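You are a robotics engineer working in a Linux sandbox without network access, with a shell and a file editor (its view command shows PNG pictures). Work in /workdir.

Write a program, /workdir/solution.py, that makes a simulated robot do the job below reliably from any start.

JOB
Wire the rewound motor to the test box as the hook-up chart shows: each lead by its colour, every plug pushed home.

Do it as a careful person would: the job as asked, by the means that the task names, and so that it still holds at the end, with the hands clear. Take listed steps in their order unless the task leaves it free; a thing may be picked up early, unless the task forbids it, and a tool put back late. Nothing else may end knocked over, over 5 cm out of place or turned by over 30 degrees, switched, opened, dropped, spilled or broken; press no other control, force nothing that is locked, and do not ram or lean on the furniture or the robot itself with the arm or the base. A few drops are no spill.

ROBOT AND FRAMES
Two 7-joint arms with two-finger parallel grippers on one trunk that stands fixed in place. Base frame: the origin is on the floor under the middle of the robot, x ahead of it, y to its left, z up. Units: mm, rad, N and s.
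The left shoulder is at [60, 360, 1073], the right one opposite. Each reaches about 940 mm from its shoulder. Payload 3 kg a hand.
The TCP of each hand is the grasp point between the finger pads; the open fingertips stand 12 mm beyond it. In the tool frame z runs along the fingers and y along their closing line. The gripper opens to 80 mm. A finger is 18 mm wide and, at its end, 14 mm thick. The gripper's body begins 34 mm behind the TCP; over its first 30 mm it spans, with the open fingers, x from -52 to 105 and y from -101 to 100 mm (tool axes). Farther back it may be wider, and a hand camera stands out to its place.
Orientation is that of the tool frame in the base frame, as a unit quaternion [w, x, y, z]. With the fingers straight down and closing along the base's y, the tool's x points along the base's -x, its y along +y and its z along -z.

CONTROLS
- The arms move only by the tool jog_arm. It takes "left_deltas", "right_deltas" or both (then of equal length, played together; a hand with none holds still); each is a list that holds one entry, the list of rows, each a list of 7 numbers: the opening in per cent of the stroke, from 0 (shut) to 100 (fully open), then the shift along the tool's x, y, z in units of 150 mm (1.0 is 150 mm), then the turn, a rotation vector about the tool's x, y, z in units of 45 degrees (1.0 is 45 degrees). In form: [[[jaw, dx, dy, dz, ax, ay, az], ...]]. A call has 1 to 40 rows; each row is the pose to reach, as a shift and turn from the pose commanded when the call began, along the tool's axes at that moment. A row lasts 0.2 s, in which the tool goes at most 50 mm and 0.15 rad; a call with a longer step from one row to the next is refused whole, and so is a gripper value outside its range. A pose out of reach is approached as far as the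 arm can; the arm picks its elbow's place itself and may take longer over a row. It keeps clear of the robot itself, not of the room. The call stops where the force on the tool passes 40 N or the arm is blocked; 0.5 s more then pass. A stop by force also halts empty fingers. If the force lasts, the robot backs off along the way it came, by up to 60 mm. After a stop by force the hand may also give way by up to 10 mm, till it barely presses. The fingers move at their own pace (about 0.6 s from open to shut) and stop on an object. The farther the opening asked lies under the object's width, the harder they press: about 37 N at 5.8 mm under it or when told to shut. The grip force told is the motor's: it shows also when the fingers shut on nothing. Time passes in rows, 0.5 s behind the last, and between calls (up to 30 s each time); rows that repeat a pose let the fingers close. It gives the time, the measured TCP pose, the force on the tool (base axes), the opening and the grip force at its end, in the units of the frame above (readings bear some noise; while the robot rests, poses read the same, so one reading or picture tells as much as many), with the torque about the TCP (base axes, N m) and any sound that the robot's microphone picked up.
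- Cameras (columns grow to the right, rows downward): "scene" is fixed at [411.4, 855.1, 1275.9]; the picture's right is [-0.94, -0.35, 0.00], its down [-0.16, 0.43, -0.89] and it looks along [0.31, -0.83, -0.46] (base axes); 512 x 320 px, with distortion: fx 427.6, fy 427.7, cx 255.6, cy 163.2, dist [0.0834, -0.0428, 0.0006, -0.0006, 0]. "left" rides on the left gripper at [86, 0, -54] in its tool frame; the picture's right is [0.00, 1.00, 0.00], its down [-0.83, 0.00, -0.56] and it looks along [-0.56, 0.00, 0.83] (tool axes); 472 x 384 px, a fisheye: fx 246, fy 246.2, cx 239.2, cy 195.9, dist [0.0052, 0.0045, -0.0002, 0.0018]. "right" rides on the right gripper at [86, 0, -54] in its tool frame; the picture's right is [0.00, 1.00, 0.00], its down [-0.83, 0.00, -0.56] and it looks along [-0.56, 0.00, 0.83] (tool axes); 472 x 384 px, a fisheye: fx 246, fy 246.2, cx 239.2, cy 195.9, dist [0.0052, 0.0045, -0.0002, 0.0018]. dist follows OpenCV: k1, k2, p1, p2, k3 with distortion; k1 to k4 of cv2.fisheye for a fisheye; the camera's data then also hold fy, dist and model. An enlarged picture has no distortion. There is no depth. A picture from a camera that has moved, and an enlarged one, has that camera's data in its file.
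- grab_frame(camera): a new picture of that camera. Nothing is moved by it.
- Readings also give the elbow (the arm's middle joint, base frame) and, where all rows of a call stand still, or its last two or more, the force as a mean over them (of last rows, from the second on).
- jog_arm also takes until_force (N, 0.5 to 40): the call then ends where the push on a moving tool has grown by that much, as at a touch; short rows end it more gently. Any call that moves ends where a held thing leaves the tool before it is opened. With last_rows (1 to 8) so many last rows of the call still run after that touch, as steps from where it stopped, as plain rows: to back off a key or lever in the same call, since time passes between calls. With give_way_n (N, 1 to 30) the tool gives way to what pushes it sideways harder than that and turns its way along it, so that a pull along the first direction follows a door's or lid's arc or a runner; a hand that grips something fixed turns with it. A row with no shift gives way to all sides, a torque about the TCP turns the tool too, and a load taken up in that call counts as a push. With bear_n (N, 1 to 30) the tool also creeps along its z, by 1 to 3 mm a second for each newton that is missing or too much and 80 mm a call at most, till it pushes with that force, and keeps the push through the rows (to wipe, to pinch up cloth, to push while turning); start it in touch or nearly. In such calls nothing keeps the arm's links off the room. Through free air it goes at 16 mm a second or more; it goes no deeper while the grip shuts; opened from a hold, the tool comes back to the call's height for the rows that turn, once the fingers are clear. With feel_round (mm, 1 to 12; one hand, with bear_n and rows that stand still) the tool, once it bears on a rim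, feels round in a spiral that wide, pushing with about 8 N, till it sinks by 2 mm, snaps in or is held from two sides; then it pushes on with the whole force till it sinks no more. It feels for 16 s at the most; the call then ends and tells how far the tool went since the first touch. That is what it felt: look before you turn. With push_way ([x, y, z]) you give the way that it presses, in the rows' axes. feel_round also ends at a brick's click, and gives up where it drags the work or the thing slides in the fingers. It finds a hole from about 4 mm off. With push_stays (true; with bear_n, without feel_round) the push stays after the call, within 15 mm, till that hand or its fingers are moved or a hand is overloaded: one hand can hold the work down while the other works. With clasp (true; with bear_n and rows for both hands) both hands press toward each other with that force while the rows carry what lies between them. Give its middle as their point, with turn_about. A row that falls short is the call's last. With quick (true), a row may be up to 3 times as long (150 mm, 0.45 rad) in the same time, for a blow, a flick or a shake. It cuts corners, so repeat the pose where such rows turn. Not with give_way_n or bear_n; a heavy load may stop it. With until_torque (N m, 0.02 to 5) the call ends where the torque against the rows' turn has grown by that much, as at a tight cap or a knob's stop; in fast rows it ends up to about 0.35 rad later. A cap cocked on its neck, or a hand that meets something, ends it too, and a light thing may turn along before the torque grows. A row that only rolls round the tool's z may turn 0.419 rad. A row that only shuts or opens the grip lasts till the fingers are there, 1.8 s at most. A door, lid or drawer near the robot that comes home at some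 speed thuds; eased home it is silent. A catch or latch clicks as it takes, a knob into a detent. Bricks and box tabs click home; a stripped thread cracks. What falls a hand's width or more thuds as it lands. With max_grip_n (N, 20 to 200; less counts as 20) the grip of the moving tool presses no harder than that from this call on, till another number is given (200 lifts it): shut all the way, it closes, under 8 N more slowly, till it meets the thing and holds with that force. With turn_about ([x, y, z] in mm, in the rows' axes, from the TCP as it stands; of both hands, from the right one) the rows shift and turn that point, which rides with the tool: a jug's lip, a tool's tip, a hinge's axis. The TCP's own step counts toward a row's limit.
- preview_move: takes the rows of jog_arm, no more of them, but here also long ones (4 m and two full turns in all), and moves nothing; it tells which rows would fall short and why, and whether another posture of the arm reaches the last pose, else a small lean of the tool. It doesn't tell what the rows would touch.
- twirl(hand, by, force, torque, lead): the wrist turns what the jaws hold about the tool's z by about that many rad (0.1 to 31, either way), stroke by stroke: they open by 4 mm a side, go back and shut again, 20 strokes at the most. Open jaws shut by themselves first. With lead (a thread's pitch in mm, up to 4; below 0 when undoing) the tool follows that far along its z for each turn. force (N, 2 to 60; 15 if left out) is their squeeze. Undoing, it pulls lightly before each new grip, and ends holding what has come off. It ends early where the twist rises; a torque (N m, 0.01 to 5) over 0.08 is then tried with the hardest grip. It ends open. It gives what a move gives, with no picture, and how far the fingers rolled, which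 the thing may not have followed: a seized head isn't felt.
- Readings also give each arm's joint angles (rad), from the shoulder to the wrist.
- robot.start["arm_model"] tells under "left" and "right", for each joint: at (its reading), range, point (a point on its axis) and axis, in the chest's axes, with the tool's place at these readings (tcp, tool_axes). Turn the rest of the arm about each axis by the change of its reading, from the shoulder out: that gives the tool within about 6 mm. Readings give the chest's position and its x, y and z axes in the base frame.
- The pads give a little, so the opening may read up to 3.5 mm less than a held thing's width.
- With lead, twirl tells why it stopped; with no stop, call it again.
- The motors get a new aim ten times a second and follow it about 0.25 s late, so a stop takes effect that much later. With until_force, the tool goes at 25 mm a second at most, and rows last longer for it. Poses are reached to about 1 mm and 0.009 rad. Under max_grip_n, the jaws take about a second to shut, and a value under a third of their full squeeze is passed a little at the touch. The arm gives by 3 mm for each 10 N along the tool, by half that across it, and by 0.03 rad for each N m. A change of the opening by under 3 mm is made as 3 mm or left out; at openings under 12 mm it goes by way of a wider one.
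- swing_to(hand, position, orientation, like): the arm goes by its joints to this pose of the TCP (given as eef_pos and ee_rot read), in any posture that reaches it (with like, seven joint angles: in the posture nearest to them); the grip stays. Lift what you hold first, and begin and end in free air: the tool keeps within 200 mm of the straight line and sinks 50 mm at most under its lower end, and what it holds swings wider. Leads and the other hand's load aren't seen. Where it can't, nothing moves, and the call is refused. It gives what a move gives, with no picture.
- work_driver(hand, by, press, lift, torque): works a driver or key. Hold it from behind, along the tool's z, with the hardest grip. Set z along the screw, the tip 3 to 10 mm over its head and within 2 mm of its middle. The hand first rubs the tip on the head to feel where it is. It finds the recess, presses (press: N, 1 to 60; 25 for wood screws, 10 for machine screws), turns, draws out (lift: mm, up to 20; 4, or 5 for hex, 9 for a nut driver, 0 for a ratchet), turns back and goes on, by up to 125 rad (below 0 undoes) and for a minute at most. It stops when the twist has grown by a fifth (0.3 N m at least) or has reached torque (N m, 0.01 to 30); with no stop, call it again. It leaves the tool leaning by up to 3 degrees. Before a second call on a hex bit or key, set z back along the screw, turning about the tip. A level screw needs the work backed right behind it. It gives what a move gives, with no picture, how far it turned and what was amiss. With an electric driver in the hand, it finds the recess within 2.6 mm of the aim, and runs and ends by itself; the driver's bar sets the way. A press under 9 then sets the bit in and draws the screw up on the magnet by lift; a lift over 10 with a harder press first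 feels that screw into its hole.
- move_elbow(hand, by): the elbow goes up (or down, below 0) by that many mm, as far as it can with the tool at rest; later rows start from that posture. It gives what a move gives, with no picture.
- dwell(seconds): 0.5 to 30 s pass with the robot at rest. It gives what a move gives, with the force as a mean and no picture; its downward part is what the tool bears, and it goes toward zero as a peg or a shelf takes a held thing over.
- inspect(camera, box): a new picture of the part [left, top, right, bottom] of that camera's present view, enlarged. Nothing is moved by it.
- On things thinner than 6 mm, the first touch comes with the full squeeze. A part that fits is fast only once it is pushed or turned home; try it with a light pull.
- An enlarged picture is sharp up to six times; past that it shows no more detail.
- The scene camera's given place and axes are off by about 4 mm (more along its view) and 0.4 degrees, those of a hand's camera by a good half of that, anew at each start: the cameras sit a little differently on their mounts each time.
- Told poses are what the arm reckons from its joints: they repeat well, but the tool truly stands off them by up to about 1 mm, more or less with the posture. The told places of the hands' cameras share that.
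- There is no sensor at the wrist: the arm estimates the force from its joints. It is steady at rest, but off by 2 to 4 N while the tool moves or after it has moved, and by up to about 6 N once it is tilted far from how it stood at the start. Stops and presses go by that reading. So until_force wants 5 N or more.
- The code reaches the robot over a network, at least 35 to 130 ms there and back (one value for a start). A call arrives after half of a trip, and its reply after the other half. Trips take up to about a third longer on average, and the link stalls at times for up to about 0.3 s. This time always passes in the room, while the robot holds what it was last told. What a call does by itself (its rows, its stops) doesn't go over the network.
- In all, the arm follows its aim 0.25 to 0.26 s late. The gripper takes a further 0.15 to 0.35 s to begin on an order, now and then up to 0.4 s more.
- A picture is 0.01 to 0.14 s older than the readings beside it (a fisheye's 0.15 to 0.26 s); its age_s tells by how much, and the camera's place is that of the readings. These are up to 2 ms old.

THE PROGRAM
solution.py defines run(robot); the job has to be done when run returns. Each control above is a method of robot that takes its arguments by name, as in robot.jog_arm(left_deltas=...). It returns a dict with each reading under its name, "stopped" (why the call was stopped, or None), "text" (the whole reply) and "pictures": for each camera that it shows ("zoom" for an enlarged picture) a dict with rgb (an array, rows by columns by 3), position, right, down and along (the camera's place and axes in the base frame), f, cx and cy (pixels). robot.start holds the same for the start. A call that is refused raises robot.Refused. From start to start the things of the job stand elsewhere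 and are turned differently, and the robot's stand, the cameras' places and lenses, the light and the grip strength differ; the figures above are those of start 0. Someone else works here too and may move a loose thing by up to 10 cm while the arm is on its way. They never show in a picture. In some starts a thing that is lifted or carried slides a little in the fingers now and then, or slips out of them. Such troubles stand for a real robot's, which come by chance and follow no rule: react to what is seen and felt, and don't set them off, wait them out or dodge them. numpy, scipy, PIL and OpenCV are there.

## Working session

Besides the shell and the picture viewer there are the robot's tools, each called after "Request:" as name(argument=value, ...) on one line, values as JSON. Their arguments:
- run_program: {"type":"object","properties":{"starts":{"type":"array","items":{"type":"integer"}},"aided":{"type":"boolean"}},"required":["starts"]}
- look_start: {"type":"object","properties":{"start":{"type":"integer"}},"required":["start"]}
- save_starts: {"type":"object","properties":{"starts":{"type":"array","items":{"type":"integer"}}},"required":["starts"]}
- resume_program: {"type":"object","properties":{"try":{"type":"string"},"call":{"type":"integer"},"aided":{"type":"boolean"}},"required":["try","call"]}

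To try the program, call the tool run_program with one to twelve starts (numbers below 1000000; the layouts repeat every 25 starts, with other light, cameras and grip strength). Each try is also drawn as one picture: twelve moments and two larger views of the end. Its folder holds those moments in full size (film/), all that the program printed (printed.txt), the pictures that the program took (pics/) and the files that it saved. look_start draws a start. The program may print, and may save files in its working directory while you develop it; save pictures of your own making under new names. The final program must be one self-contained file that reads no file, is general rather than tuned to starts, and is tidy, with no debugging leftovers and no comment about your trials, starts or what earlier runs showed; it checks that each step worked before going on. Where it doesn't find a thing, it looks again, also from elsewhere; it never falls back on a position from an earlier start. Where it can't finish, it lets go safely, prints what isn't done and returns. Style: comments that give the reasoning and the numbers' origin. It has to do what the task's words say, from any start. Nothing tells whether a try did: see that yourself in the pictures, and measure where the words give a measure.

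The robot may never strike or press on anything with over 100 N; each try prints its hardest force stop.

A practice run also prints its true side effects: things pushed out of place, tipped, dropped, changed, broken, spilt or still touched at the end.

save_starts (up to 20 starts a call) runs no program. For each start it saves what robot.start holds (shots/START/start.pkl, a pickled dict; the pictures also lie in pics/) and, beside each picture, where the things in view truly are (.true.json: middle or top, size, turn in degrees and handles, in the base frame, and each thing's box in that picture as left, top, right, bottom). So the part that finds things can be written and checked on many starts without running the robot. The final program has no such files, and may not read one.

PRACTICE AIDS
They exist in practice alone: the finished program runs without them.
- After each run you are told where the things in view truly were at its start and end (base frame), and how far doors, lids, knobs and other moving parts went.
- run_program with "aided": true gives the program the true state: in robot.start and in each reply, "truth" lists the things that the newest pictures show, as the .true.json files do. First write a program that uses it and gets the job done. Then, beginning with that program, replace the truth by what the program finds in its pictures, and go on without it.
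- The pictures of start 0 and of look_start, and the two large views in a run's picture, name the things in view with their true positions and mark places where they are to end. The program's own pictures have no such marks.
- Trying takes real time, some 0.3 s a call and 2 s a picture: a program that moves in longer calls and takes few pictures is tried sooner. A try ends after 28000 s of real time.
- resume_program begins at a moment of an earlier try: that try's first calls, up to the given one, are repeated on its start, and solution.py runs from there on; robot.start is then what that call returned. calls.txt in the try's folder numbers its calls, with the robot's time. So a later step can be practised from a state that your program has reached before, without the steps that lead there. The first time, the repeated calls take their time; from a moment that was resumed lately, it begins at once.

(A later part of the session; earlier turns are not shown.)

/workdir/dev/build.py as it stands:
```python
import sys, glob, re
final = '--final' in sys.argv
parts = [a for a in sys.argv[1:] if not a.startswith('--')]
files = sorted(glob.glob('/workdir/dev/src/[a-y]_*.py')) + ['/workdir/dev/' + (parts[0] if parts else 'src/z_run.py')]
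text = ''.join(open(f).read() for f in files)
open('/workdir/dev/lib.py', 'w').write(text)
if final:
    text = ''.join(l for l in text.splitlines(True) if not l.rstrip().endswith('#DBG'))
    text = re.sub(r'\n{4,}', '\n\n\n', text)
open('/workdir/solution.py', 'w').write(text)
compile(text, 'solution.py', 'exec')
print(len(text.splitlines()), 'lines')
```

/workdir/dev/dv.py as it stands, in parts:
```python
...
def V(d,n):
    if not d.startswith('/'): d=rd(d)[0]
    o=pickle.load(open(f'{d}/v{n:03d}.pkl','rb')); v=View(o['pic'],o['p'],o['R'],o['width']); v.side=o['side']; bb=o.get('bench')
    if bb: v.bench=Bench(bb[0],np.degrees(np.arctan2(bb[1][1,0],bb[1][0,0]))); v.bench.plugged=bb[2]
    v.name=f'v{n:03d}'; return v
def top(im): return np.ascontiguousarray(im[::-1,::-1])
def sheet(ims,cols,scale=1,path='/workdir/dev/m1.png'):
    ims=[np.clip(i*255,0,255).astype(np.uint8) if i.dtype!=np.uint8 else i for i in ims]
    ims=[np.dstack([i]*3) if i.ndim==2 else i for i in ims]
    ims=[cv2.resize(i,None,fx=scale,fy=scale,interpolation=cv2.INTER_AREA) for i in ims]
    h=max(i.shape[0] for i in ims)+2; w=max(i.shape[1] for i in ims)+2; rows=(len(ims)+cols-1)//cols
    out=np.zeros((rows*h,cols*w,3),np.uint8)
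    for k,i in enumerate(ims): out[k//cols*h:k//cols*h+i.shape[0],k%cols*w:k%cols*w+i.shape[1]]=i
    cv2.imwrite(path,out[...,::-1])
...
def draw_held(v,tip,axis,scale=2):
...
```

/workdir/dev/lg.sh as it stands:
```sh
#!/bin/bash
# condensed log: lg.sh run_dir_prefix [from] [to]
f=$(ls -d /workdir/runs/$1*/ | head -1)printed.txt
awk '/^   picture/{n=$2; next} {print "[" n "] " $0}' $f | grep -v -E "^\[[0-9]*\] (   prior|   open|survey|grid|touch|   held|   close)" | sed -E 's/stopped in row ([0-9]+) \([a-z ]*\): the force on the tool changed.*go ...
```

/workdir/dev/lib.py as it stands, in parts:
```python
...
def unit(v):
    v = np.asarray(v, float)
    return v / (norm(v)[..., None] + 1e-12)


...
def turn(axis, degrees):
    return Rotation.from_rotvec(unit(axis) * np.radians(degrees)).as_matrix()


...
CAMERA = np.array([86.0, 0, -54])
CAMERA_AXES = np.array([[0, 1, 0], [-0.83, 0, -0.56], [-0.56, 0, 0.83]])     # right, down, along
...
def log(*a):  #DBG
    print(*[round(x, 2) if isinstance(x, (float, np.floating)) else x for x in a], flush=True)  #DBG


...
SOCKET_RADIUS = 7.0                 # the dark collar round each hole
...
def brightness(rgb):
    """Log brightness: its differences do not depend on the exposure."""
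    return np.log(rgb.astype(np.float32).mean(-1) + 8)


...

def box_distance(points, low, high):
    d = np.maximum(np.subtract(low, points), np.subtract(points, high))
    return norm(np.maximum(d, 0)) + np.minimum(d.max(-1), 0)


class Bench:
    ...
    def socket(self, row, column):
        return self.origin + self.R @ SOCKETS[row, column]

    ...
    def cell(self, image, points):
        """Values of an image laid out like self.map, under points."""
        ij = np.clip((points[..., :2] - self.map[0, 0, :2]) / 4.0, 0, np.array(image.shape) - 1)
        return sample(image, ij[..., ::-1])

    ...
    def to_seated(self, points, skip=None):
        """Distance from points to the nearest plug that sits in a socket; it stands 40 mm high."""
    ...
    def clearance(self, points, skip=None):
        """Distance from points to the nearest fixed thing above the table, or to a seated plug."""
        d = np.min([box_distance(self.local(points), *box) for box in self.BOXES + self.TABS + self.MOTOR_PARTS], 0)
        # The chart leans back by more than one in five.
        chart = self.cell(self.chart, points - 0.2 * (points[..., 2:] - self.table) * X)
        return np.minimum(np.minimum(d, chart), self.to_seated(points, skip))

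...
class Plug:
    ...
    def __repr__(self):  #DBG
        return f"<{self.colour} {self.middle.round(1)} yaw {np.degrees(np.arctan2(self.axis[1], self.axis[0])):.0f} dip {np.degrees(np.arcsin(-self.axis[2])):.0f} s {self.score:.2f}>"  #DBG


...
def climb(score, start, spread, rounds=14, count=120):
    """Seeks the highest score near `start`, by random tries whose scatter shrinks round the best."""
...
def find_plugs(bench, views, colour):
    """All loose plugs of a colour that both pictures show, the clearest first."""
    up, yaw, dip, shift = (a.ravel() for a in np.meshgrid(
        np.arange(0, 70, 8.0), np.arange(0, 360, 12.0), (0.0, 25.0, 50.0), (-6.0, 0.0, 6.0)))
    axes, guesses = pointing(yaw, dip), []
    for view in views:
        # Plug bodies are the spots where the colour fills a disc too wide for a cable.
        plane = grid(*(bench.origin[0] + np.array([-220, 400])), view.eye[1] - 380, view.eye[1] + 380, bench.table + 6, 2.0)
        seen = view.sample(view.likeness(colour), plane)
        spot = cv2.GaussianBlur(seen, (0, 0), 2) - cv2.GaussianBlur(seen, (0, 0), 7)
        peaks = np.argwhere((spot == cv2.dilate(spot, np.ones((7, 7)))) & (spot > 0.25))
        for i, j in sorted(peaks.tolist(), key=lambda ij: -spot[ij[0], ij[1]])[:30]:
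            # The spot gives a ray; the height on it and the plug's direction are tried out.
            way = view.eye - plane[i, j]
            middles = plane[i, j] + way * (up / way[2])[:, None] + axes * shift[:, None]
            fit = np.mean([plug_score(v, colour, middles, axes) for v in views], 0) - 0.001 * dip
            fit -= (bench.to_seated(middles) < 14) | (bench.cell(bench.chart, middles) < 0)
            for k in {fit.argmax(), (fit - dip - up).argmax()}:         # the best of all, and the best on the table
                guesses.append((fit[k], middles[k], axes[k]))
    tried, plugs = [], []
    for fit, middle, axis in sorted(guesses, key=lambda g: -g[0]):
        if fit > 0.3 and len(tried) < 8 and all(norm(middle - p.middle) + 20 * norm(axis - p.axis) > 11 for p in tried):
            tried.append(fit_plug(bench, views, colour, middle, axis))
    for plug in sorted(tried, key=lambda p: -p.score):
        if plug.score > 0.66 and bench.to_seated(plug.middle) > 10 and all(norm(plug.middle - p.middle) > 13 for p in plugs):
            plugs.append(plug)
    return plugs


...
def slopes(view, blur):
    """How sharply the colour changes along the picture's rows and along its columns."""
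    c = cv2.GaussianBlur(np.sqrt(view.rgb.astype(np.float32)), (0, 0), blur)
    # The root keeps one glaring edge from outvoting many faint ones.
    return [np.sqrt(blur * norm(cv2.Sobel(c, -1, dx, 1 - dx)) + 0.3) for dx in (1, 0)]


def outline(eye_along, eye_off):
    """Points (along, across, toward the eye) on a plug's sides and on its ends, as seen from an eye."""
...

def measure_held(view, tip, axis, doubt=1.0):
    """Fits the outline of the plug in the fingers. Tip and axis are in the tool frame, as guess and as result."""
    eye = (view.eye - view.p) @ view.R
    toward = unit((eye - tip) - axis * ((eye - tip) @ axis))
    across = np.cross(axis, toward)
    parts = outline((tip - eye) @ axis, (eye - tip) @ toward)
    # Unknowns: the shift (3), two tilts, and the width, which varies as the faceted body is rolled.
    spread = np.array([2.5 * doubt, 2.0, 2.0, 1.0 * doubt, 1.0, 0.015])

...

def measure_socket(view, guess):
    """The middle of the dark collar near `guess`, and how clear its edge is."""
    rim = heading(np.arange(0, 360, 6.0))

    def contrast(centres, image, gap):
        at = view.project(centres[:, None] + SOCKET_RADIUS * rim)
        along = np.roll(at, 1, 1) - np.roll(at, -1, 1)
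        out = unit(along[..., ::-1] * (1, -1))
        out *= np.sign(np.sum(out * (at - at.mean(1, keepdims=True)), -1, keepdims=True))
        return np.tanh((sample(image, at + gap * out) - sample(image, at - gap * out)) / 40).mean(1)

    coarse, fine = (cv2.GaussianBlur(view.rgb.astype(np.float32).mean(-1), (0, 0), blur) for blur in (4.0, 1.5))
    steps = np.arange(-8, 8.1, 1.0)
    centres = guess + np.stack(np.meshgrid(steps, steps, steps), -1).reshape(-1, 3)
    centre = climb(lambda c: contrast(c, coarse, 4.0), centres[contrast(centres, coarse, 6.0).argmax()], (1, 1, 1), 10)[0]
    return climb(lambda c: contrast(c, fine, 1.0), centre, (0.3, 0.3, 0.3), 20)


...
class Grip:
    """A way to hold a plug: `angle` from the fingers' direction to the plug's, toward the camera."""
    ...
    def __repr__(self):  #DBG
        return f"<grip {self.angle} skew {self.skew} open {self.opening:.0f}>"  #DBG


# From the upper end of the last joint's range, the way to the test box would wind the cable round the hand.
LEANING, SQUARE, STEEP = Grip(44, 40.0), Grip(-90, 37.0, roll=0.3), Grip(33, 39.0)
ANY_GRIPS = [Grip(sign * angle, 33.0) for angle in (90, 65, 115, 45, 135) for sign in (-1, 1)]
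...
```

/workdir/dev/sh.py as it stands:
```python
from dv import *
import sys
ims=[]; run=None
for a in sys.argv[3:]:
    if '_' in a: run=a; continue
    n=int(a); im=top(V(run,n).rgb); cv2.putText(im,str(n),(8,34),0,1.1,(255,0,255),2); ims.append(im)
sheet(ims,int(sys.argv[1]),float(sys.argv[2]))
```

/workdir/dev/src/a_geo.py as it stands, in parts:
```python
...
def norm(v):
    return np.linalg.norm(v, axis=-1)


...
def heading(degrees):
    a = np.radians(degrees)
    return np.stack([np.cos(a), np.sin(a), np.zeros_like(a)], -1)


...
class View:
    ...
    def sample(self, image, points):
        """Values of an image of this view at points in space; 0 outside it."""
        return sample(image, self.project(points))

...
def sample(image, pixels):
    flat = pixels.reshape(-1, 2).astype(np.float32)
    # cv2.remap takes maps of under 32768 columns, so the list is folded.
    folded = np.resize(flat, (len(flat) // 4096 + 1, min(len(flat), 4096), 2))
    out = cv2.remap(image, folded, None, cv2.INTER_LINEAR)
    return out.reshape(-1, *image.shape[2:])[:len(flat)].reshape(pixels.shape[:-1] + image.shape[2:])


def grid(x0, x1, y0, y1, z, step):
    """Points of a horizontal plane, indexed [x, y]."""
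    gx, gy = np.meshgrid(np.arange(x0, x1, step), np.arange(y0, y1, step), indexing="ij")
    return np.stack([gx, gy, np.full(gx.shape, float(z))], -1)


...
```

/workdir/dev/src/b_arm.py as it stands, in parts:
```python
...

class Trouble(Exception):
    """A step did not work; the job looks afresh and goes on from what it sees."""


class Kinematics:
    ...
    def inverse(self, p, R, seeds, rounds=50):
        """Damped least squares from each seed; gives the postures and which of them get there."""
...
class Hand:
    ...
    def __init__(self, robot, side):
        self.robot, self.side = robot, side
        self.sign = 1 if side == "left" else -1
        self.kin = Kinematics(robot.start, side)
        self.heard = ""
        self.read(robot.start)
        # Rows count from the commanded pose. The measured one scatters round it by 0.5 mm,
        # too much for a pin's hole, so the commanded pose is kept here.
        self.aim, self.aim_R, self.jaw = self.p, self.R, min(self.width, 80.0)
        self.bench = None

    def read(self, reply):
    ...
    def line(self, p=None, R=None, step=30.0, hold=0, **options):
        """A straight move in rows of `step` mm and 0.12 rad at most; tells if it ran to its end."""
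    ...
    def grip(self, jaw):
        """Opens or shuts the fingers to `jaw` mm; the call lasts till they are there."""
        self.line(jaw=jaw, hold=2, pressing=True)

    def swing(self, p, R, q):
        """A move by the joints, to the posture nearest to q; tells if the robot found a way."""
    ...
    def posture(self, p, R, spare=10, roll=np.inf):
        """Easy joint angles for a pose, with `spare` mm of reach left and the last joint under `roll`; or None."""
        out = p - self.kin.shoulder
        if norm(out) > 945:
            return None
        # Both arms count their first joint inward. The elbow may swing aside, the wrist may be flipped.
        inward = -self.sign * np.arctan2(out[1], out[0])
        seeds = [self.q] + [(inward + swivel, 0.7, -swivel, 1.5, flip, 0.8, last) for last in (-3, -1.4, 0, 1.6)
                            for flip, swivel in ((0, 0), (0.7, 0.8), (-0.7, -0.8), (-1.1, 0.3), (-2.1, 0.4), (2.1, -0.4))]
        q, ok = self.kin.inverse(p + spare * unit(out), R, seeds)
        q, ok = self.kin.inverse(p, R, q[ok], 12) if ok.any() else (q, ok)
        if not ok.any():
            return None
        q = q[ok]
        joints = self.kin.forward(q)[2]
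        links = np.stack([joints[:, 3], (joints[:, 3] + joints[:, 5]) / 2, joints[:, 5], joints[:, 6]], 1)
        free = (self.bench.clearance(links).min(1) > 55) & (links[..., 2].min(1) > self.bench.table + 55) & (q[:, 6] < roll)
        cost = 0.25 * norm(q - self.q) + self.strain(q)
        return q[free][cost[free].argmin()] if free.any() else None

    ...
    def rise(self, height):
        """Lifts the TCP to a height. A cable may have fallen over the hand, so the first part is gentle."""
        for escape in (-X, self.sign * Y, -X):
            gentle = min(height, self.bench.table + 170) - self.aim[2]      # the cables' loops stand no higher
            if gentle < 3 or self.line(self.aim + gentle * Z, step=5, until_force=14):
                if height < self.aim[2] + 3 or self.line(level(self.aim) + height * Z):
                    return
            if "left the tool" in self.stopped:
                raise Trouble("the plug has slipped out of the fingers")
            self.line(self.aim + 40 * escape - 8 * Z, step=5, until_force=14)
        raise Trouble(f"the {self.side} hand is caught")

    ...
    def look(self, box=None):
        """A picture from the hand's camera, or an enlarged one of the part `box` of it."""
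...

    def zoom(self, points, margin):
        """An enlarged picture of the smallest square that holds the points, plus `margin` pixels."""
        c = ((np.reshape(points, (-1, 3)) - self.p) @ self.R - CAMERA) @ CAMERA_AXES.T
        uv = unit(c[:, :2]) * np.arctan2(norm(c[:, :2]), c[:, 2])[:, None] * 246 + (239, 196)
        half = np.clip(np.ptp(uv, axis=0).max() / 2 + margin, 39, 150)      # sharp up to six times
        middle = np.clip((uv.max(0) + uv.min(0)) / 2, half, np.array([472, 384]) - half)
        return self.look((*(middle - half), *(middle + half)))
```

```bash
cd /workdir/dev; W=130 ./lg.sh 027_start25 | grep -v "search" | sed -n '28,150p' | awk '/ miss /{m++; if(m%9>2 || m%9==0) next} {print}'
```

```text
[20] press 20 1 [ 1.76 0.02 -11.07] [ 0.9 0.3 12.1] 11.2
[20] heard: snap
[20] stopped right [640.6 -69.8 777.5] stopped in row 18 (right hand): the force on the tool passed its limit at 49 N [-2.7 3.6 4.
[20] press 22 2 [ 1.42 0.06 -16.16] [ 1.5 -1.3 5. ] 11.2
[20] DATA right 0 sized [ 1.55 0.06 -15.9 ] touch [ 1.42 0.06 -16.16]
[20] ===== yellow 1
[22] pick left <yellow [702.6 223.1 724.6] yaw -97 s 0.88> <grip 44 skew 0 open 26>
[24] gripped 10.9 z 0.44 [-0.03 0.95 0.07 1.58 0.94 0.99 0.76]
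[24] rest <yellow [709.6 132.7 724.6] yaw 105 s 1.00> low 50.0
[24] trailed [-0.74 -0.1 0.94] [ 0.83 0.98 -0.33 1.52 0.07 -0.06 0.34]
[27] hole [-4.58 -0.36 3.15] touch [-2.26 0.03 -0.61] tip moved [ 0.89 -0.68 -0.07] clear 0.68 tilt [ 0.01 -0.01 -1. ]
[27] miss [ 0.13 0.32 -0.97] [ 1.4 -0.37 7.2 ]
[27] miss [-1.58 0.05 -0.27] [ 1.43 -0.78 7.4 ]
[27] poke 1.15 0 [ 0.64 -0.15 -4.68] [-1.93 0.08 2. ]
[27] press 14 0 [ 0.78 -0.1 -10.91] [-2.3 -0.69 7.9 ] 10.9
[27] heard: snap
[27] press 18 0 [ 1.65 -0.42 -15.38] [-0.77 -1.75 10.1 ] 10.9
[27] DATA left 1 sized [ -0.61 -0.39 -15.99] touch [ 1.65 -0.42 -15.38]
[27] ===== yellow 0
[29] lay again yellow
[29] press -12 0 [ -0.2 0. -13.24] [ 2.33 0.59 -8.4 ] 11.2
[29] heard: pop
[29] press -17 1 [-1.97 0.36 -3.66] [ 3.51 0.26 -0.1 ] 10.9
[29] heard: pop
[29] stopped left [746.6 -67.5 953.9] stopped in row 5 (left hand): the force on the tool passed its limit at 45 N [ 0. -0.2 -0.4]
[29] rest <yellow [745.7 139. 724.6] yaw 95 s 1.00> low 65.0
[29] trailed [0.22 0.13 1.12] [ 0.69 0.9 -0.17 1.48 -0.09 0.22 0.37]
[32] hole [ 8.05 2.59 -4.51] touch [10.15 -0.25 5.54] tip moved [0.06 0.33 0.05] clear 0.29 tilt [ 0. 0.01 -1. ]
[32] miss [-2.71 0.23 -0.08] [ 3.65 -1.7 9.1 ]
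[32] miss [ 2.04 -0.35 0.12] [ 4.9 -3.18 9.3 ]
[35] hole [ 8.17 2.84 -4.23] touch [10.58 -0.35 5.48] tip moved [-0.22 0.32 0.26] clear 0.3 tilt [ 0. 0. -1.]
[35] miss [-2.65 -0.06 -0.17] [ 2.48 -1.05 8.5 ]
[35] miss [1.83 0.11 0.03] [ 2.96 -1.84 8.2 ]
[38] hole [ 8.15 2.88 -3.73] touch [10.02 -0.3 4.96] tip moved [-0.21 0.61 0.39] clear 0.32 tilt [ 0. 0. -1.]
[38] miss [-2.69 -0.24 0.1 ] [ 2.94 -2.69 11.3 ]
[38] miss [ 1.48 -0.07 0.1 ] [ 4.37 -1.03 10.4 ]
[38] TROUBLE yellow: the pin did not find the hole.
[38] ===== yellow 1
[42] pick left <yellow [684.2 353.3 724.6] yaw 78 s 0.93> <grip 44 skew 0 open 26>
[44] gripped 11.2 z 0.24 [ 0.22 0.85 -0.04 1.78 -1.12 0.89 -0.69]
[44] rest <yellow [692.1 127.2 724.6] yaw 110 s 1.00> low 20.0
[44] trailed [-0.93 -0.83 0.33] [ 0.81 1.05 -0.33 1.48 0.01 -0.09 0.41]
[47] hole [-4.42 -0.66 3.19] touch [-2.98 -0.05 -0.83] tip moved [ 0.8 -0.18 -0.18] clear 0.68 tilt [ 0. 0. -1.]
[47] poke 1.15 0 [ 0.57 -0.16 -4.44] [-0.53 -0.29 1. ]
[47] press 14 0 [ 0.96 -0.38 -9.45] [-0.36 -2.03 10.3 ] 11.2
[47] press 18 0 [ 0.67 -0.23 -10.92] [ 0.23 -0.66 15. ] 11.2
[47] heard: snap
[47] press 20 1 [ 1.75 -0.41 -14.98] [-1.98 -1. 12.8 ] 11.2
[47] DATA left 1 sized [ -1.24 -0.46 -15.81] touch [ 1.75 -0.41 -14.98]
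[47] ===== yellow 0
[49] move to <yellow [692.1 127.2 724.6] yaw 110 s 1.00>
[49] pick left <yellow [738.7 143.7 724.6] yaw 57 s 0.83> <grip -115 skew 0 open 26>
[51] gripped 11.2 z 0.37 [0.19 1.08 0.04 1.25 0.43 1.02 0.93]
[51] ===== yellow 0
[53] pick left <yellow [697.7 123.2 724.6] yaw 104 s 0.88> <grip -90 skew 0 open 26>
[55] gripped 11.2 z 0.1 [-0.36 1.22 0.89 1.55 -1.11 0.94 -3.56]
[58] hole [-2.38 0.26 -3.36] touch [ 0.49 -0.01 1.14] tip moved [ 1.23 -0.42 0.96] clear 0.57 tilt [ 0. -0.01 -1. ]
[58] miss [-0.64 -0.78 -0.09] [ 6.7 -2.8 12.3]
[58] miss [0.76 1.22 0.11] [ 4.5 -2.7 10.8]
[61] hole [-2.42 0.73 -3.19] touch [ 0.02 -0. 0.05] tip moved [-1.67 0.29 -1.57] clear 0.57 tilt [ 0. 0.01 -1. ]
[61] miss [-0.2 -0.7 -0.01] [ 5. -3.6 11.5]
[61] miss [ 0.9 1.1 -0.01] [ 4.6 -3.1 12.6]
[64] hole [-2.62 0.62 -3.31] touch [-0.2 0. -0.42] tip moved [ 0.57 0.01 -1.28] clear 0.51 tilt [ 0. 0. -1.]
[64] miss [-0.03 -1.36 0.04] [ 4.9 -2.4 13.6]
[64] miss [ 0.97 1.06 -0.16] [ 6.1 -3.6 12.5]
[64] TROUBLE yellow: the pin did not find the hole.
[64] ===== yellow 0
[64] lay again yellow
[64] press -12 0 [ 0.18 0.14 -15.73] [-1.99 2.7 -9.5 ] 12.2
[64] press -17 1 [-2.76 -0.23 -5.3 ] [-0.83 0.56 0.1 ] 11.6
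[64] heard: pop
[64] press -21 2 [-5.27 -0.1 8.9 ] [-0.99 -2.67 -0.6 ] 11.6
[64] stopped left [750.6 -71.6 971. ] stopped in row 6 (left hand): the force on the tool passed its limit at 52 N [ 0. 0.8 -0.2]
[64] rest <yellow [745.7 139. 724.6] yaw 95 s 1.00> low 65.0
[64] trailed [-0.21 0.91 -0.64] [ 0.69 0.9 -0.17 1.48 -0.1 0.22 0.39]
[67] hole [-4.63 -0.77 1.5 ] touch [-1.87 -0.05 -0.82] tip moved [0.62 0.38 0.05] clear 0.79 tilt [ 0. 0. -1.]
```

```bash
cd /workdir/dev; python3 sh.py 4 0.5 027_start25 56 57 58 60 66 67 30 31; python3 -c "
from PIL import Image; print(Image.open('m1.png').size)"
```

```text
(952, 476)
```

View /workdir/dev/m1.png

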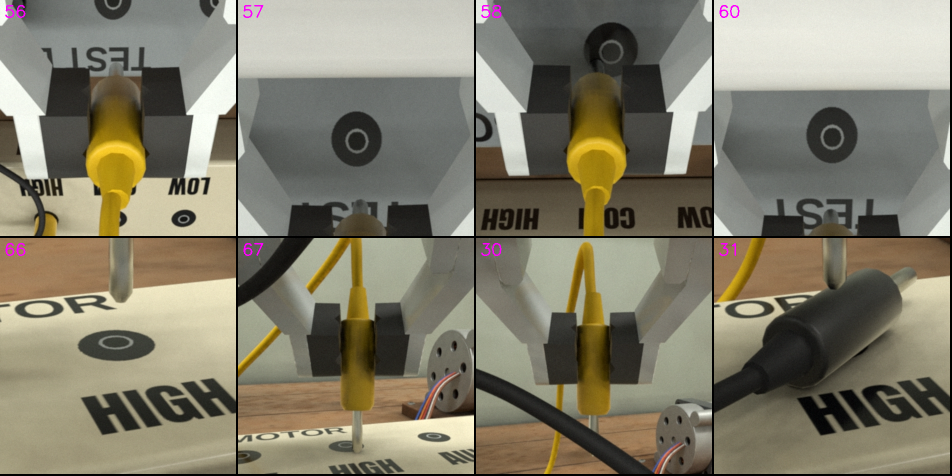

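```bash
cd /workdir/dev; W=130 ./lg.sh 027_start25 | grep -E "^\[(58|61|64|67|70|73)\]" | grep -E "miss|hole" | sed -E 's/^\[([0-9]+)\] miss/\1/' | cut -c1-60 | paste - - - | column -t -s $'\t' | head -30
cat > e7.py <<'E'
from dv import *
ims=[]
for n,tip in ((56,(-37.46,0.86,7.8)),(58,(-36.48,0.44,6.57)),(61,(-37.29,0.65,5.57))):
    v=V('027_start25',n); t,a,q=measure_held(v,np.array(tip),np.array([-1.,0,0])); print(n,t,a,q, v.p)
    ims.append(top(draw_held(v,t,a,2))[20:720,280:680])
sheet(ims,3,0.75)
E
python3 e7.py | grep -v held
```

```text
56 [-37.28   0.82   7.72] [-1. -0. -0.] 3.411374 [626.3 -29.7 866.6]
58 [-35.93   0.47   6.3 ] [-1.   -0.01 -0.  ] 2.2674642 [643.2 -33.6 792.8]
61 [-36.56   0.72   6.83] [-1.  0. -0.] 2.1409059 [645.4 -26.  792.4]bash: column: command not found
```

View /workdir/dev/m1.png

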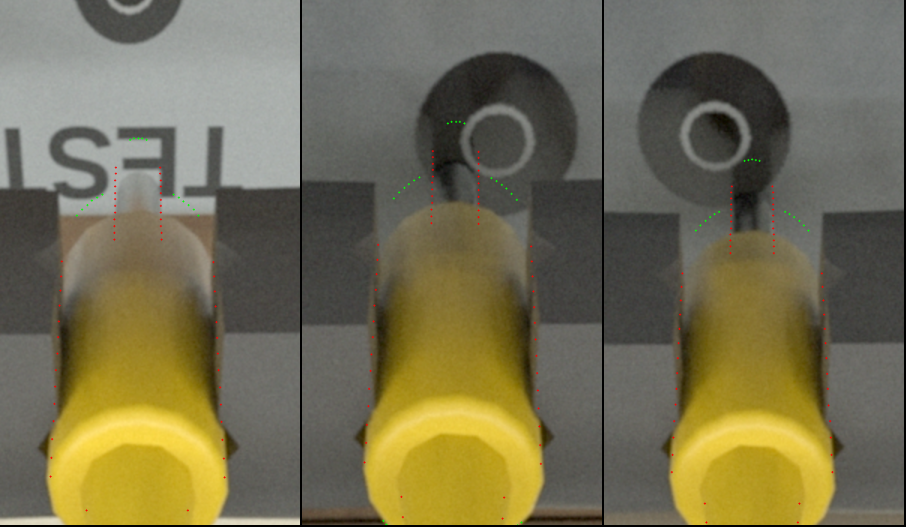

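```bash
cd /workdir/dev; cat > e7.py <<'E'
from dv import *
import lib
lib.log=lambda *a:None
ims=[]
for n in (56,58,61):
    v=V('027_start25',n); res=[]
    for tilt in (-9,-6,-3,0,3,6,9):
        ax=turn(Y,tilt)@np.array([-1.,0,0])
        for dz in (6,9):
            t,a,q=measure_held(v,np.array([0,0.5,dz])+37*ax,ax,1.0); res.append((q,t,a))
    res.sort(key=lambda r:-r[0])
    for q,t,a in res[:5]: print(n,round(float(q),2),t,np.degrees(np.arcsin(a[2])).round(1))
    q,t,a=res[0]
    ims.append(top(draw_held(v,t,a,2))[20:940,280:680])
sheet(ims,3,0.65)
E
python3 e7.py | grep -v held
```

```text
56 3.62 [-39.19   0.71   7.58] -3.0
56 3.56 [-39.15   0.71   7.55] -3.0
56 3.4 [-37.41   0.87   7.78] -0.2
56 3.38 [-37.12   0.86   7.64] -0.1
56 3.28 [-38.5    0.54   7.21] -6.1
58 2.52 [-38.67   0.52  11.41] 3.2
58 2.45 [-38.57   0.52  11.36] 3.3
58 2.33 [-39.58   1.24   4.01] -9.0
58 2.33 [-36.8    1.6    3.17] -5.9
58 2.31 [-36.94   1.6    3.24] -6.0
61 2.57 [-33.66  -0.25  -1.87] -9.3
61 2.51 [-39.03   0.79   5.4 ] -6.0
61 2.5 [-39.25   0.78   3.88] -8.9
61 2.49 [-38.31   0.77   6.7 ] -3.1
61 2.46 [-36.88   0.81   5.31] -3.2
```

View /workdir/dev/m1.png

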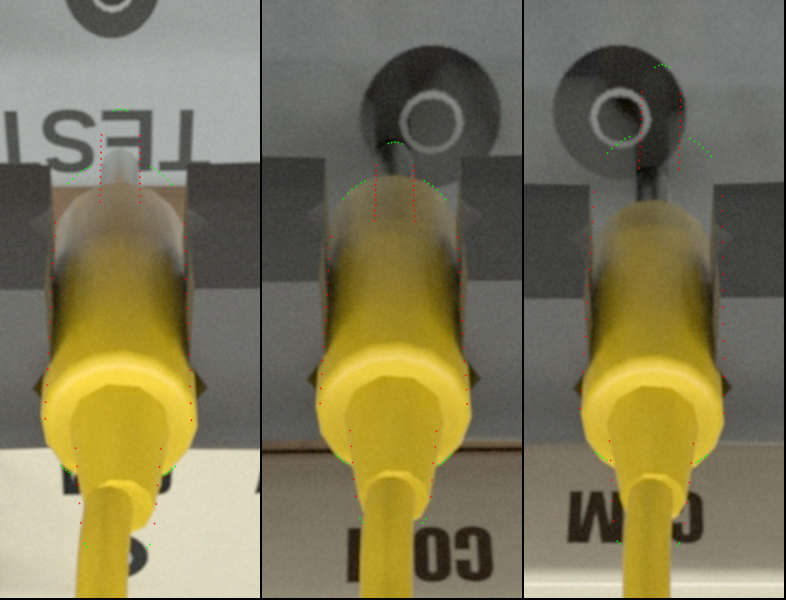

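```bash
cd /workdir/dev; a=$(ls ../runs/027_start28*/v*.pkl | tail -1 | grep -oE "v[0-9]+" | tr -d v); b=$(ls ../runs/027_start25*/v*.pkl | tail -1 | grep -oE "v[0-9]+" | tr -d v); echo $a $b; python3 sh.py 2 1.0 027_start28 $a 027_start25 $b
```

```text
125 275
```

View /workdir/dev/m1.png

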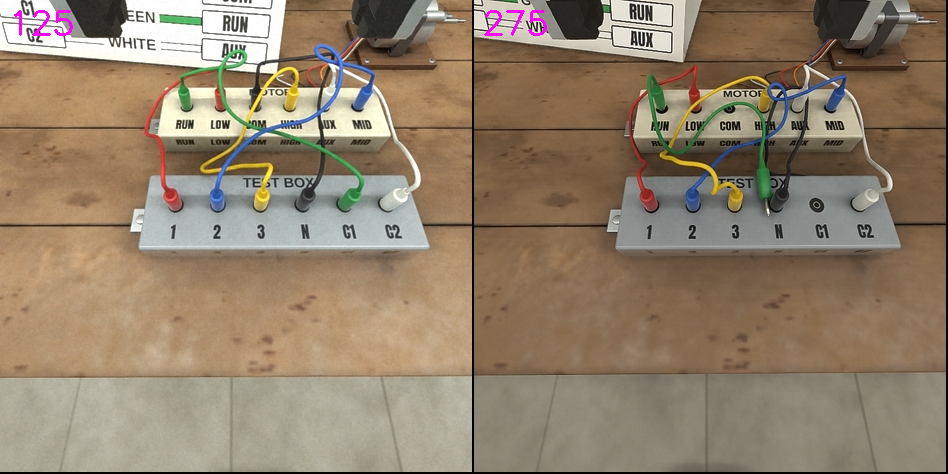

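```bash
cd /workdir/dev; cat > e7.py <<'E'
from dv import *
def disc_match(view, plane):
    image = view.sample(brightness(view.rgb), plane)
    r = norm(np.mgrid[-12:13, -12:13].T)
    disc = np.clip(r - SOCKET_RADIUS + 0.5, 0, 1).astype(np.float32)
    return np.pad(cv2.matchTemplate(image, disc, cv2.TM_CCOEFF_NORMED), 12)
for run,ns in (('027_start28',(124,125)),('027_start25',(274,275))):
    for n in ns:
        v=V(run,n)
        print(run,n,v.side,np.array([[disc_match(v,v.bench.socket(r,c)+grid(-20,21,-20,21,0,1.0)).max() for c in range(6)] for r in (0,1)]).tolist().__repr__().replace('\n','')[:0], np.array([[disc_match(v,v.bench.socket(r,c)+grid(-20,21,-20,21,0,1.0)).max() for c in range(6)] for r in (0,1)]).ravel())
E
python3 e7.py
```

```text
027_start28 124 right  [0.7  0.69 0.52 0.53 0.52 0.42 0.73 0.7  0.76 0.62 0.35 0.75]
027_start28 125 right  [0.6  0.48 0.38 0.48 0.64 0.51 0.73 0.69 0.54 0.73 0.46 0.73]
027_start25 274 right  [0.67 0.61 0.45 0.43 0.9  0.3  0.8  0.76 0.86 0.46 0.4  0.7 ]
027_start25 275 right  [0.55 0.5  0.28 0.46 0.93 0.43 0.72 0.67 0.82 0.35 0.34 0.71]
```

```bash
cd /workdir/dev; cat > e7.py <<'E'
from dv import *
def bare(view, socket):
    away = np.degrees(np.arctan2(*(socket - view.eye)[1::-1]))
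    arcs = heading(away + np.add.outer([0, 180], np.linspace(-40, 40, 9)))
    centres = socket + grid(-7, 7.1, -7, 7.1, 0, 1.0).reshape(-1, 1, 1, 3)
    light = brightness(cv2.GaussianBlur(view.rgb, (0, 0), 0.7))
    step = view.sample(light, centres + 8.7 * arcs) - view.sample(light, centres + 5.3 * arcs)
    return np.clip(step, -0.5, 0.5).mean(2).min(1).max() / 0.5
for run,ns in (('027_start28',(1,124,125)),('027_start25',(1,274,275))):
    B=V(run,ns[-1]).bench
    for n in ns:
        v=V(run,n)
        print(run,n,v.side, np.array([[bare(v,B.socket(r,c)) for c in range(6)] for r in (0,1)]).ravel())
E
python3 e7.py
```

```text
027_start28 1 right [1. 1. 1. 1. 1. 1. 1. 1. 1. 1. 1. 1.]
027_start28 124 right [0.35 0.29 0.35 0.38 0.32 0.37 0.33 0.27 0.57 0.45 0.23 0.23]
027_start28 125 right [0.37 0.28 0.31 0.39 0.35 0.31 0.29 0.22 0.41 0.18 0.43 0.34]
027_start25 1 right [1. 1. 1. 1. 1. 1. 1. 1. 1. 1. 1. 1.]
027_start25 274 right [0.3  0.26 0.34 0.3  1.   0.34 0.43 0.84 0.94 0.35 0.37 0.27]
027_start25 275 right [0.3  0.2  0.18 0.43 1.   0.22 0.33 0.7  0.89 0.36 0.13 0.29]
```

```bash
cd /workdir/dev; sed -i 's/light = brightness(cv2.GaussianBlur(view.rgb, (0, 0), 0.7))/light = brightness(view.rgb.max(-1, keepdims=True))/; s/np.clip(step, -0.5, 0.5).mean(2).min(1).max() \/ 0.5/np.clip(step \/ 0.8, -1, 1).mean(2).min(1).max()/' e7.py; python3 e7.py; python3 -c "
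from dv import *
sheet([top(V('027_start25',n).rgb)[50:160,120:400] if n==275 else top(V('027_start25',n).rgb)[50:160,30:310] for n in (274,275)],1,2.5)"
```

```text
027_start28 1 right [0.97 0.97 1.   0.97 1.   1.   0.99 1.   1.   1.   1.   1.  ]
027_start28 124 right [0.22 0.18 0.24 0.24 0.18 0.25 0.19 0.14 0.5  0.3  0.17 0.18]
027_start28 125 right [0.27 0.19 0.25 0.28 0.22 0.19 0.21 0.1  0.34 0.1  0.3  0.23]
027_start25 1 right [1. 1. 1. 1. 1. 1. 1. 1. 1. 1. 1. 1.]
027_start25 274 right [0.2  0.25 0.25 0.26 1.   0.23 0.37 0.51 0.82 0.3  0.27 0.19]
027_start25 275 right [0.26 0.15 0.14 0.29 1.   0.19 0.25 0.37 0.6  0.26 0.1  0.18]
```

View /workdir/dev/m1.png

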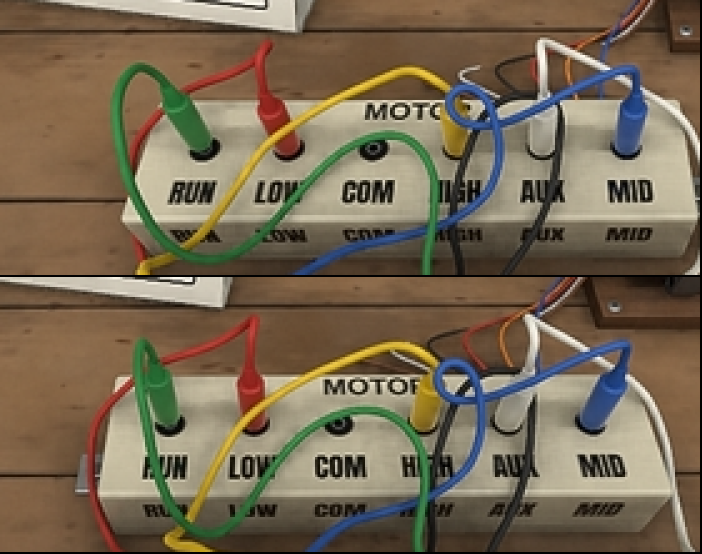

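```bash
cd /workdir/dev; cp -r src src_v3; python3 - <<'E'
import re
def sub(path, old, new, count=1):
    s=open(path).read(); assert s.count(old)>=1, (path, old[:60]); assert count!=1 or s.count(old)==1, (path, old[:60], s.count(old)); open(path,'w').write(s.replace(old,new))

# ---- arm
p='src/b_arm.py'
sub(p,'''        self.heard = ""
        self.read(robot.start)
''','''        self.heard = ""
        self.read(robot.start)
        self.last_grip = self.q         # a posture that is known to work, for the way back
''')
sub(p,'''        self.line(jaw=jaw, hold=2, pressing=True)
''','''        self.line(jaw=jaw, hold=2, pressing=True)
        self.last_grip = self.q
''')
sub(p,'''        seeds = [self.q] + [(inward + swivel, 0.7, -swivel, 1.5, flip, 0.8, last) for last in (-3, -1.4, 0, 1.6)
                            for flip, swivel in ((0, 0), (0.7, 0.8), (-0.7, -0.8), (-1.1, 0.3), (-2.1, 0.4), (2.1, -0.4))]
        q, ok = self.kin.inverse(p + spare * unit(out), R, seeds)''','''        seeds = [(inward + swivel, 0.7, -swivel, 1.5, flip, 0.8, last) for last in (-3, -1.4, 0, 1.6)
                 for flip, swivel in ((0, 0), (0.7, 0.8), (-0.7, -0.8), (-1.1, 0.3), (-2.1, 0.4), (2.1, -0.4))]
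        q, ok = self.kin.inverse(p + spare * unit(out), R, [self.q, self.last_grip, *seeds])''')
sub(p,'''        """Lifts the TCP to a height. A cable may have fallen over the hand, so the first part is gentle."""
        for escape in (-X, self.sign * Y, -X):
            gentle = min(height, self.bench.table + 170) - self.aim[2]      # the cables' loops stand no higher
            if gentle < 3 or self.line(self.aim + gentle * Z, step=5, until_force=14):''','''        """Lifts the TCP to a height; gently while a cable may lie over the hand, or a held lead may catch on one."""
        for escape in (-X, self.sign * Y, -X):
            gentle = min(height, self.bench.table + (LOOP_HEIGHT if self.jaw else 400)) - self.aim[2]
            if gentle < 3 or self.line(self.aim + gentle * Z, step=5, until_force=12):''')
sub(p,"self.line(self.aim + 40 * escape - 8 * Z, step=5, until_force=14)","self.line(self.aim + 40 * escape - 8 * Z, step=5, until_force=12)")
sub(p,'''class Trouble(Exception):''','''LOOP_HEIGHT = 170.0     # above the table: the cable of a lead that is plugged in stands no higher


class Trouble(Exception):''')
s=open(p).read(); i=s.index('    def zoom(self, points, margin):')
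s=s[:i]+'''    def zoom(self, points, margin):
        """An enlarged picture of points in the room."""
        return self.look(box_round((np.reshape(points, (-1, 3)) - self.p) @ self.R, margin))


def box_round(points, margin):
    """The smallest square of a hand's picture that holds the points (tool frame), plus `margin` pixels."""
    c = (points - CAMERA) @ CAMERA_AXES.T
    uv = unit(c[:, :2]) * np.arctan2(norm(c[:, :2]), c[:, 2])[:, None] * 246 + (239, 196)
    half = np.clip(np.ptp(uv, axis=0).max() / 2 + margin, 39, 150)      # sharp up to six times
    middle = np.clip((uv.max(0) + uv.min(0)) / 2, half, np.array([472, 384]) - half)
    return *(middle - half), *(middle + half)
'''
open(p,'w').write(s)

# ---- bench
p='src/c_bench.py'
sub(p,'''def box_distance(''','''def emptiness(view, socket):
    """Near 1 if a socket's collar is seen whole, 0.5 at most if a plug hides its far side."""
    away = np.degrees(np.arctan2(*(socket - view.eye)[1::-1]))
    arcs = heading(away + np.add.outer([0, 180], np.linspace(-40, 40, 9)))
    centres = socket + grid(-7, 7.1, -7, 7.1, 0, 1.0).reshape(-1, 1, 1, 3)
    light = brightness(view.rgb.max(-1, keepdims=True))         # so that no coloured plug passes for dark
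    outer, inner = (view.sample(light, centres + (SOCKET_RADIUS + way) * arcs) for way in (1.7, -1.7))
    return np.clip((outer - inner) / 0.8, -1, 1).mean(2).min(1).max()


def box_distance(''')

# ---- plugs
p='src/d_plugs.py'
sub(p,'''            fit -= (bench.to_seated(middles) < 14) | (bench.cell(bench.chart, middles) < 0)
''','''            fit -= (bench.to_seated(middles) < 14) | (bench.clearance(middles) < -3)
''')
sub(p,'''        if plug.score > 0.66 and bench.to_seated(plug.middle) > 10 and all(norm(plug.middle - p.middle) > 13 for p in plugs):
''','''        # The seated plugs and the motor's own wires have these colours too.
        loose = bench.to_seated(plug.middle) > 10 and bench.clearance(plug.middle) > -3
        if plug.score > 0.66 and loose and all(norm(plug.middle - p.middle) > 13 for p in plugs):
''')

# ---- fine
p='src/e_fine.py'
s=open(p).read(); i=s.index('def measure_held('); j=s.index('def measure_socket(')
s=s[:i]+'''def measure_held(views, tip, axis, doubt):
    """Fits the outline of the plug in the fingers. Tip and axis are in the tool frame, as guess and as result.

    The plug stands still in the pictures while its background changes, so their median keeps only its edges.
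    `doubt` is for the shift along the plug, across the view and toward the eye (mm), and for two tilts (degrees).
    """
    view = views[-1]
    eye = (view.eye - view.p) @ view.R
    toward = unit((eye - tip) - axis * ((eye - tip) @ axis))
    across = np.cross(axis, toward)
    parts = outline((tip - eye) @ axis, (eye - tip) @ toward)
    spread = np.array([*doubt, 0.015])      # the last is for the width, which varies as the faceted body is rolled

    def pose(t):
        middle = tip - 36 * axis + t[:, :1] * axis + t[:, 1:2] * across + t[:, 2:3] * toward
        return middle, unit(axis + np.radians(t[:, 3:4]) * toward + np.radians(t[:, 4:5]) * across)

    def edges(t, images):
        middle, a = pose(t)
        w = unit(np.cross(a, toward))
        total = 0
        for part, image in zip(parts, images):
            radial = part[:, 1:2] * w[:, None] + part[:, 2:3] * np.cross(w, a)[:, None]
            points = middle[:, None] + (36 - part[:, :1]) * a[:, None] + radial * (1 + t[:, None, 5:])
            total = total + view.sample(image, view.p + points @ view.R.T).mean(1)
        return total - np.log1p((t / spread) ** 2) @ (0.05, 0.05, 0.05, 0.2, 0.05, 0.1)

    pixel = norm(eye - tip) / view.focal[0]
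    coarse, fine = (np.median([slopes(v, blur) for v in views], 0) for blur in (0.45 / pixel, 1.5))
    shifts = np.stack(np.meshgrid(*(np.linspace(-2.5, 2.5, n) for n in (21, 11, 7, 7)), 0, 0), -1).reshape(-1, 6) * spread
    starts = []
    for t in shifts[np.argsort(-edges(shifts, coarse))[:300]]:
        if len(starts) < 6 and all(norm((t - other) / spread) > 1.5 for other in starts):
            starts.append(t)
    found = [climb(lambda t: edges(t, coarse), t, spread * 0.4, 8)[0] for t in starts]
    t, fit = max((climb(lambda t: edges(t, fine), t, spread * 0.2, 24) for t in found), key=lambda f: f[1])
    middle, a = pose(t[None])
    log("   held", t, "q", fit - float(fine[0].mean() + fine[1].mean()), "tip", middle[0] + 36 * a[0])  #DBG
    return middle[0] + 36 * a[0], a[0]


'''+s[j:]
s=s.replace('''    steps = np.arange(-8, 8.1, 1.0)
    centres = guess + np.stack(np.meshgrid(steps, steps, steps), -1).reshape(-1, 3)
''','''    steps = np.arange(-11, 11.1, 1.0)
    centres = guess + np.stack(np.meshgrid(steps, steps, steps[3:-3]), -1).reshape(-1, 3)
''')
open(p,'w').write(s)

sub('src/f_grips.py','Grip(-90, 37.0, roll=0.3)','Grip(-90, 38.5, roll=0.3)')
E
cat > e7.py <<'E'
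from dv import *
import lib
ims=[]
t0=time.time()
for n in (56,58,61):
    v=V('027_start25',n)
    t,a=measure_held([v],np.array([-37.6,0,7.5]),np.array([-1.,0,0]),(3.5,1.2,2.5,2.8,1.0))
    ims.append(top(draw_held(v,t,a,2))[20:940,280:680])
print(time.time()-t0)
sheet(ims,3,0.5)
E
python3 build.py; python3 e7.py
```

```text
1356 lines
   held [ 1.35 -0.91 -1.69  2.78  0.32 -0.01] q 3.45 tip [-38.9    0.71   7.45]
   held [ 2.48 -0.68 -3.13 -1.26  0.28 -0.  ] q 2.38 tip [-40.07   0.47  11.42]
   held [ 0.42 -0.63 -0.88  2.78 -0.32 -0.01] q 2.33 tip [-37.97   0.83   6.65]
1.056838035583496
```

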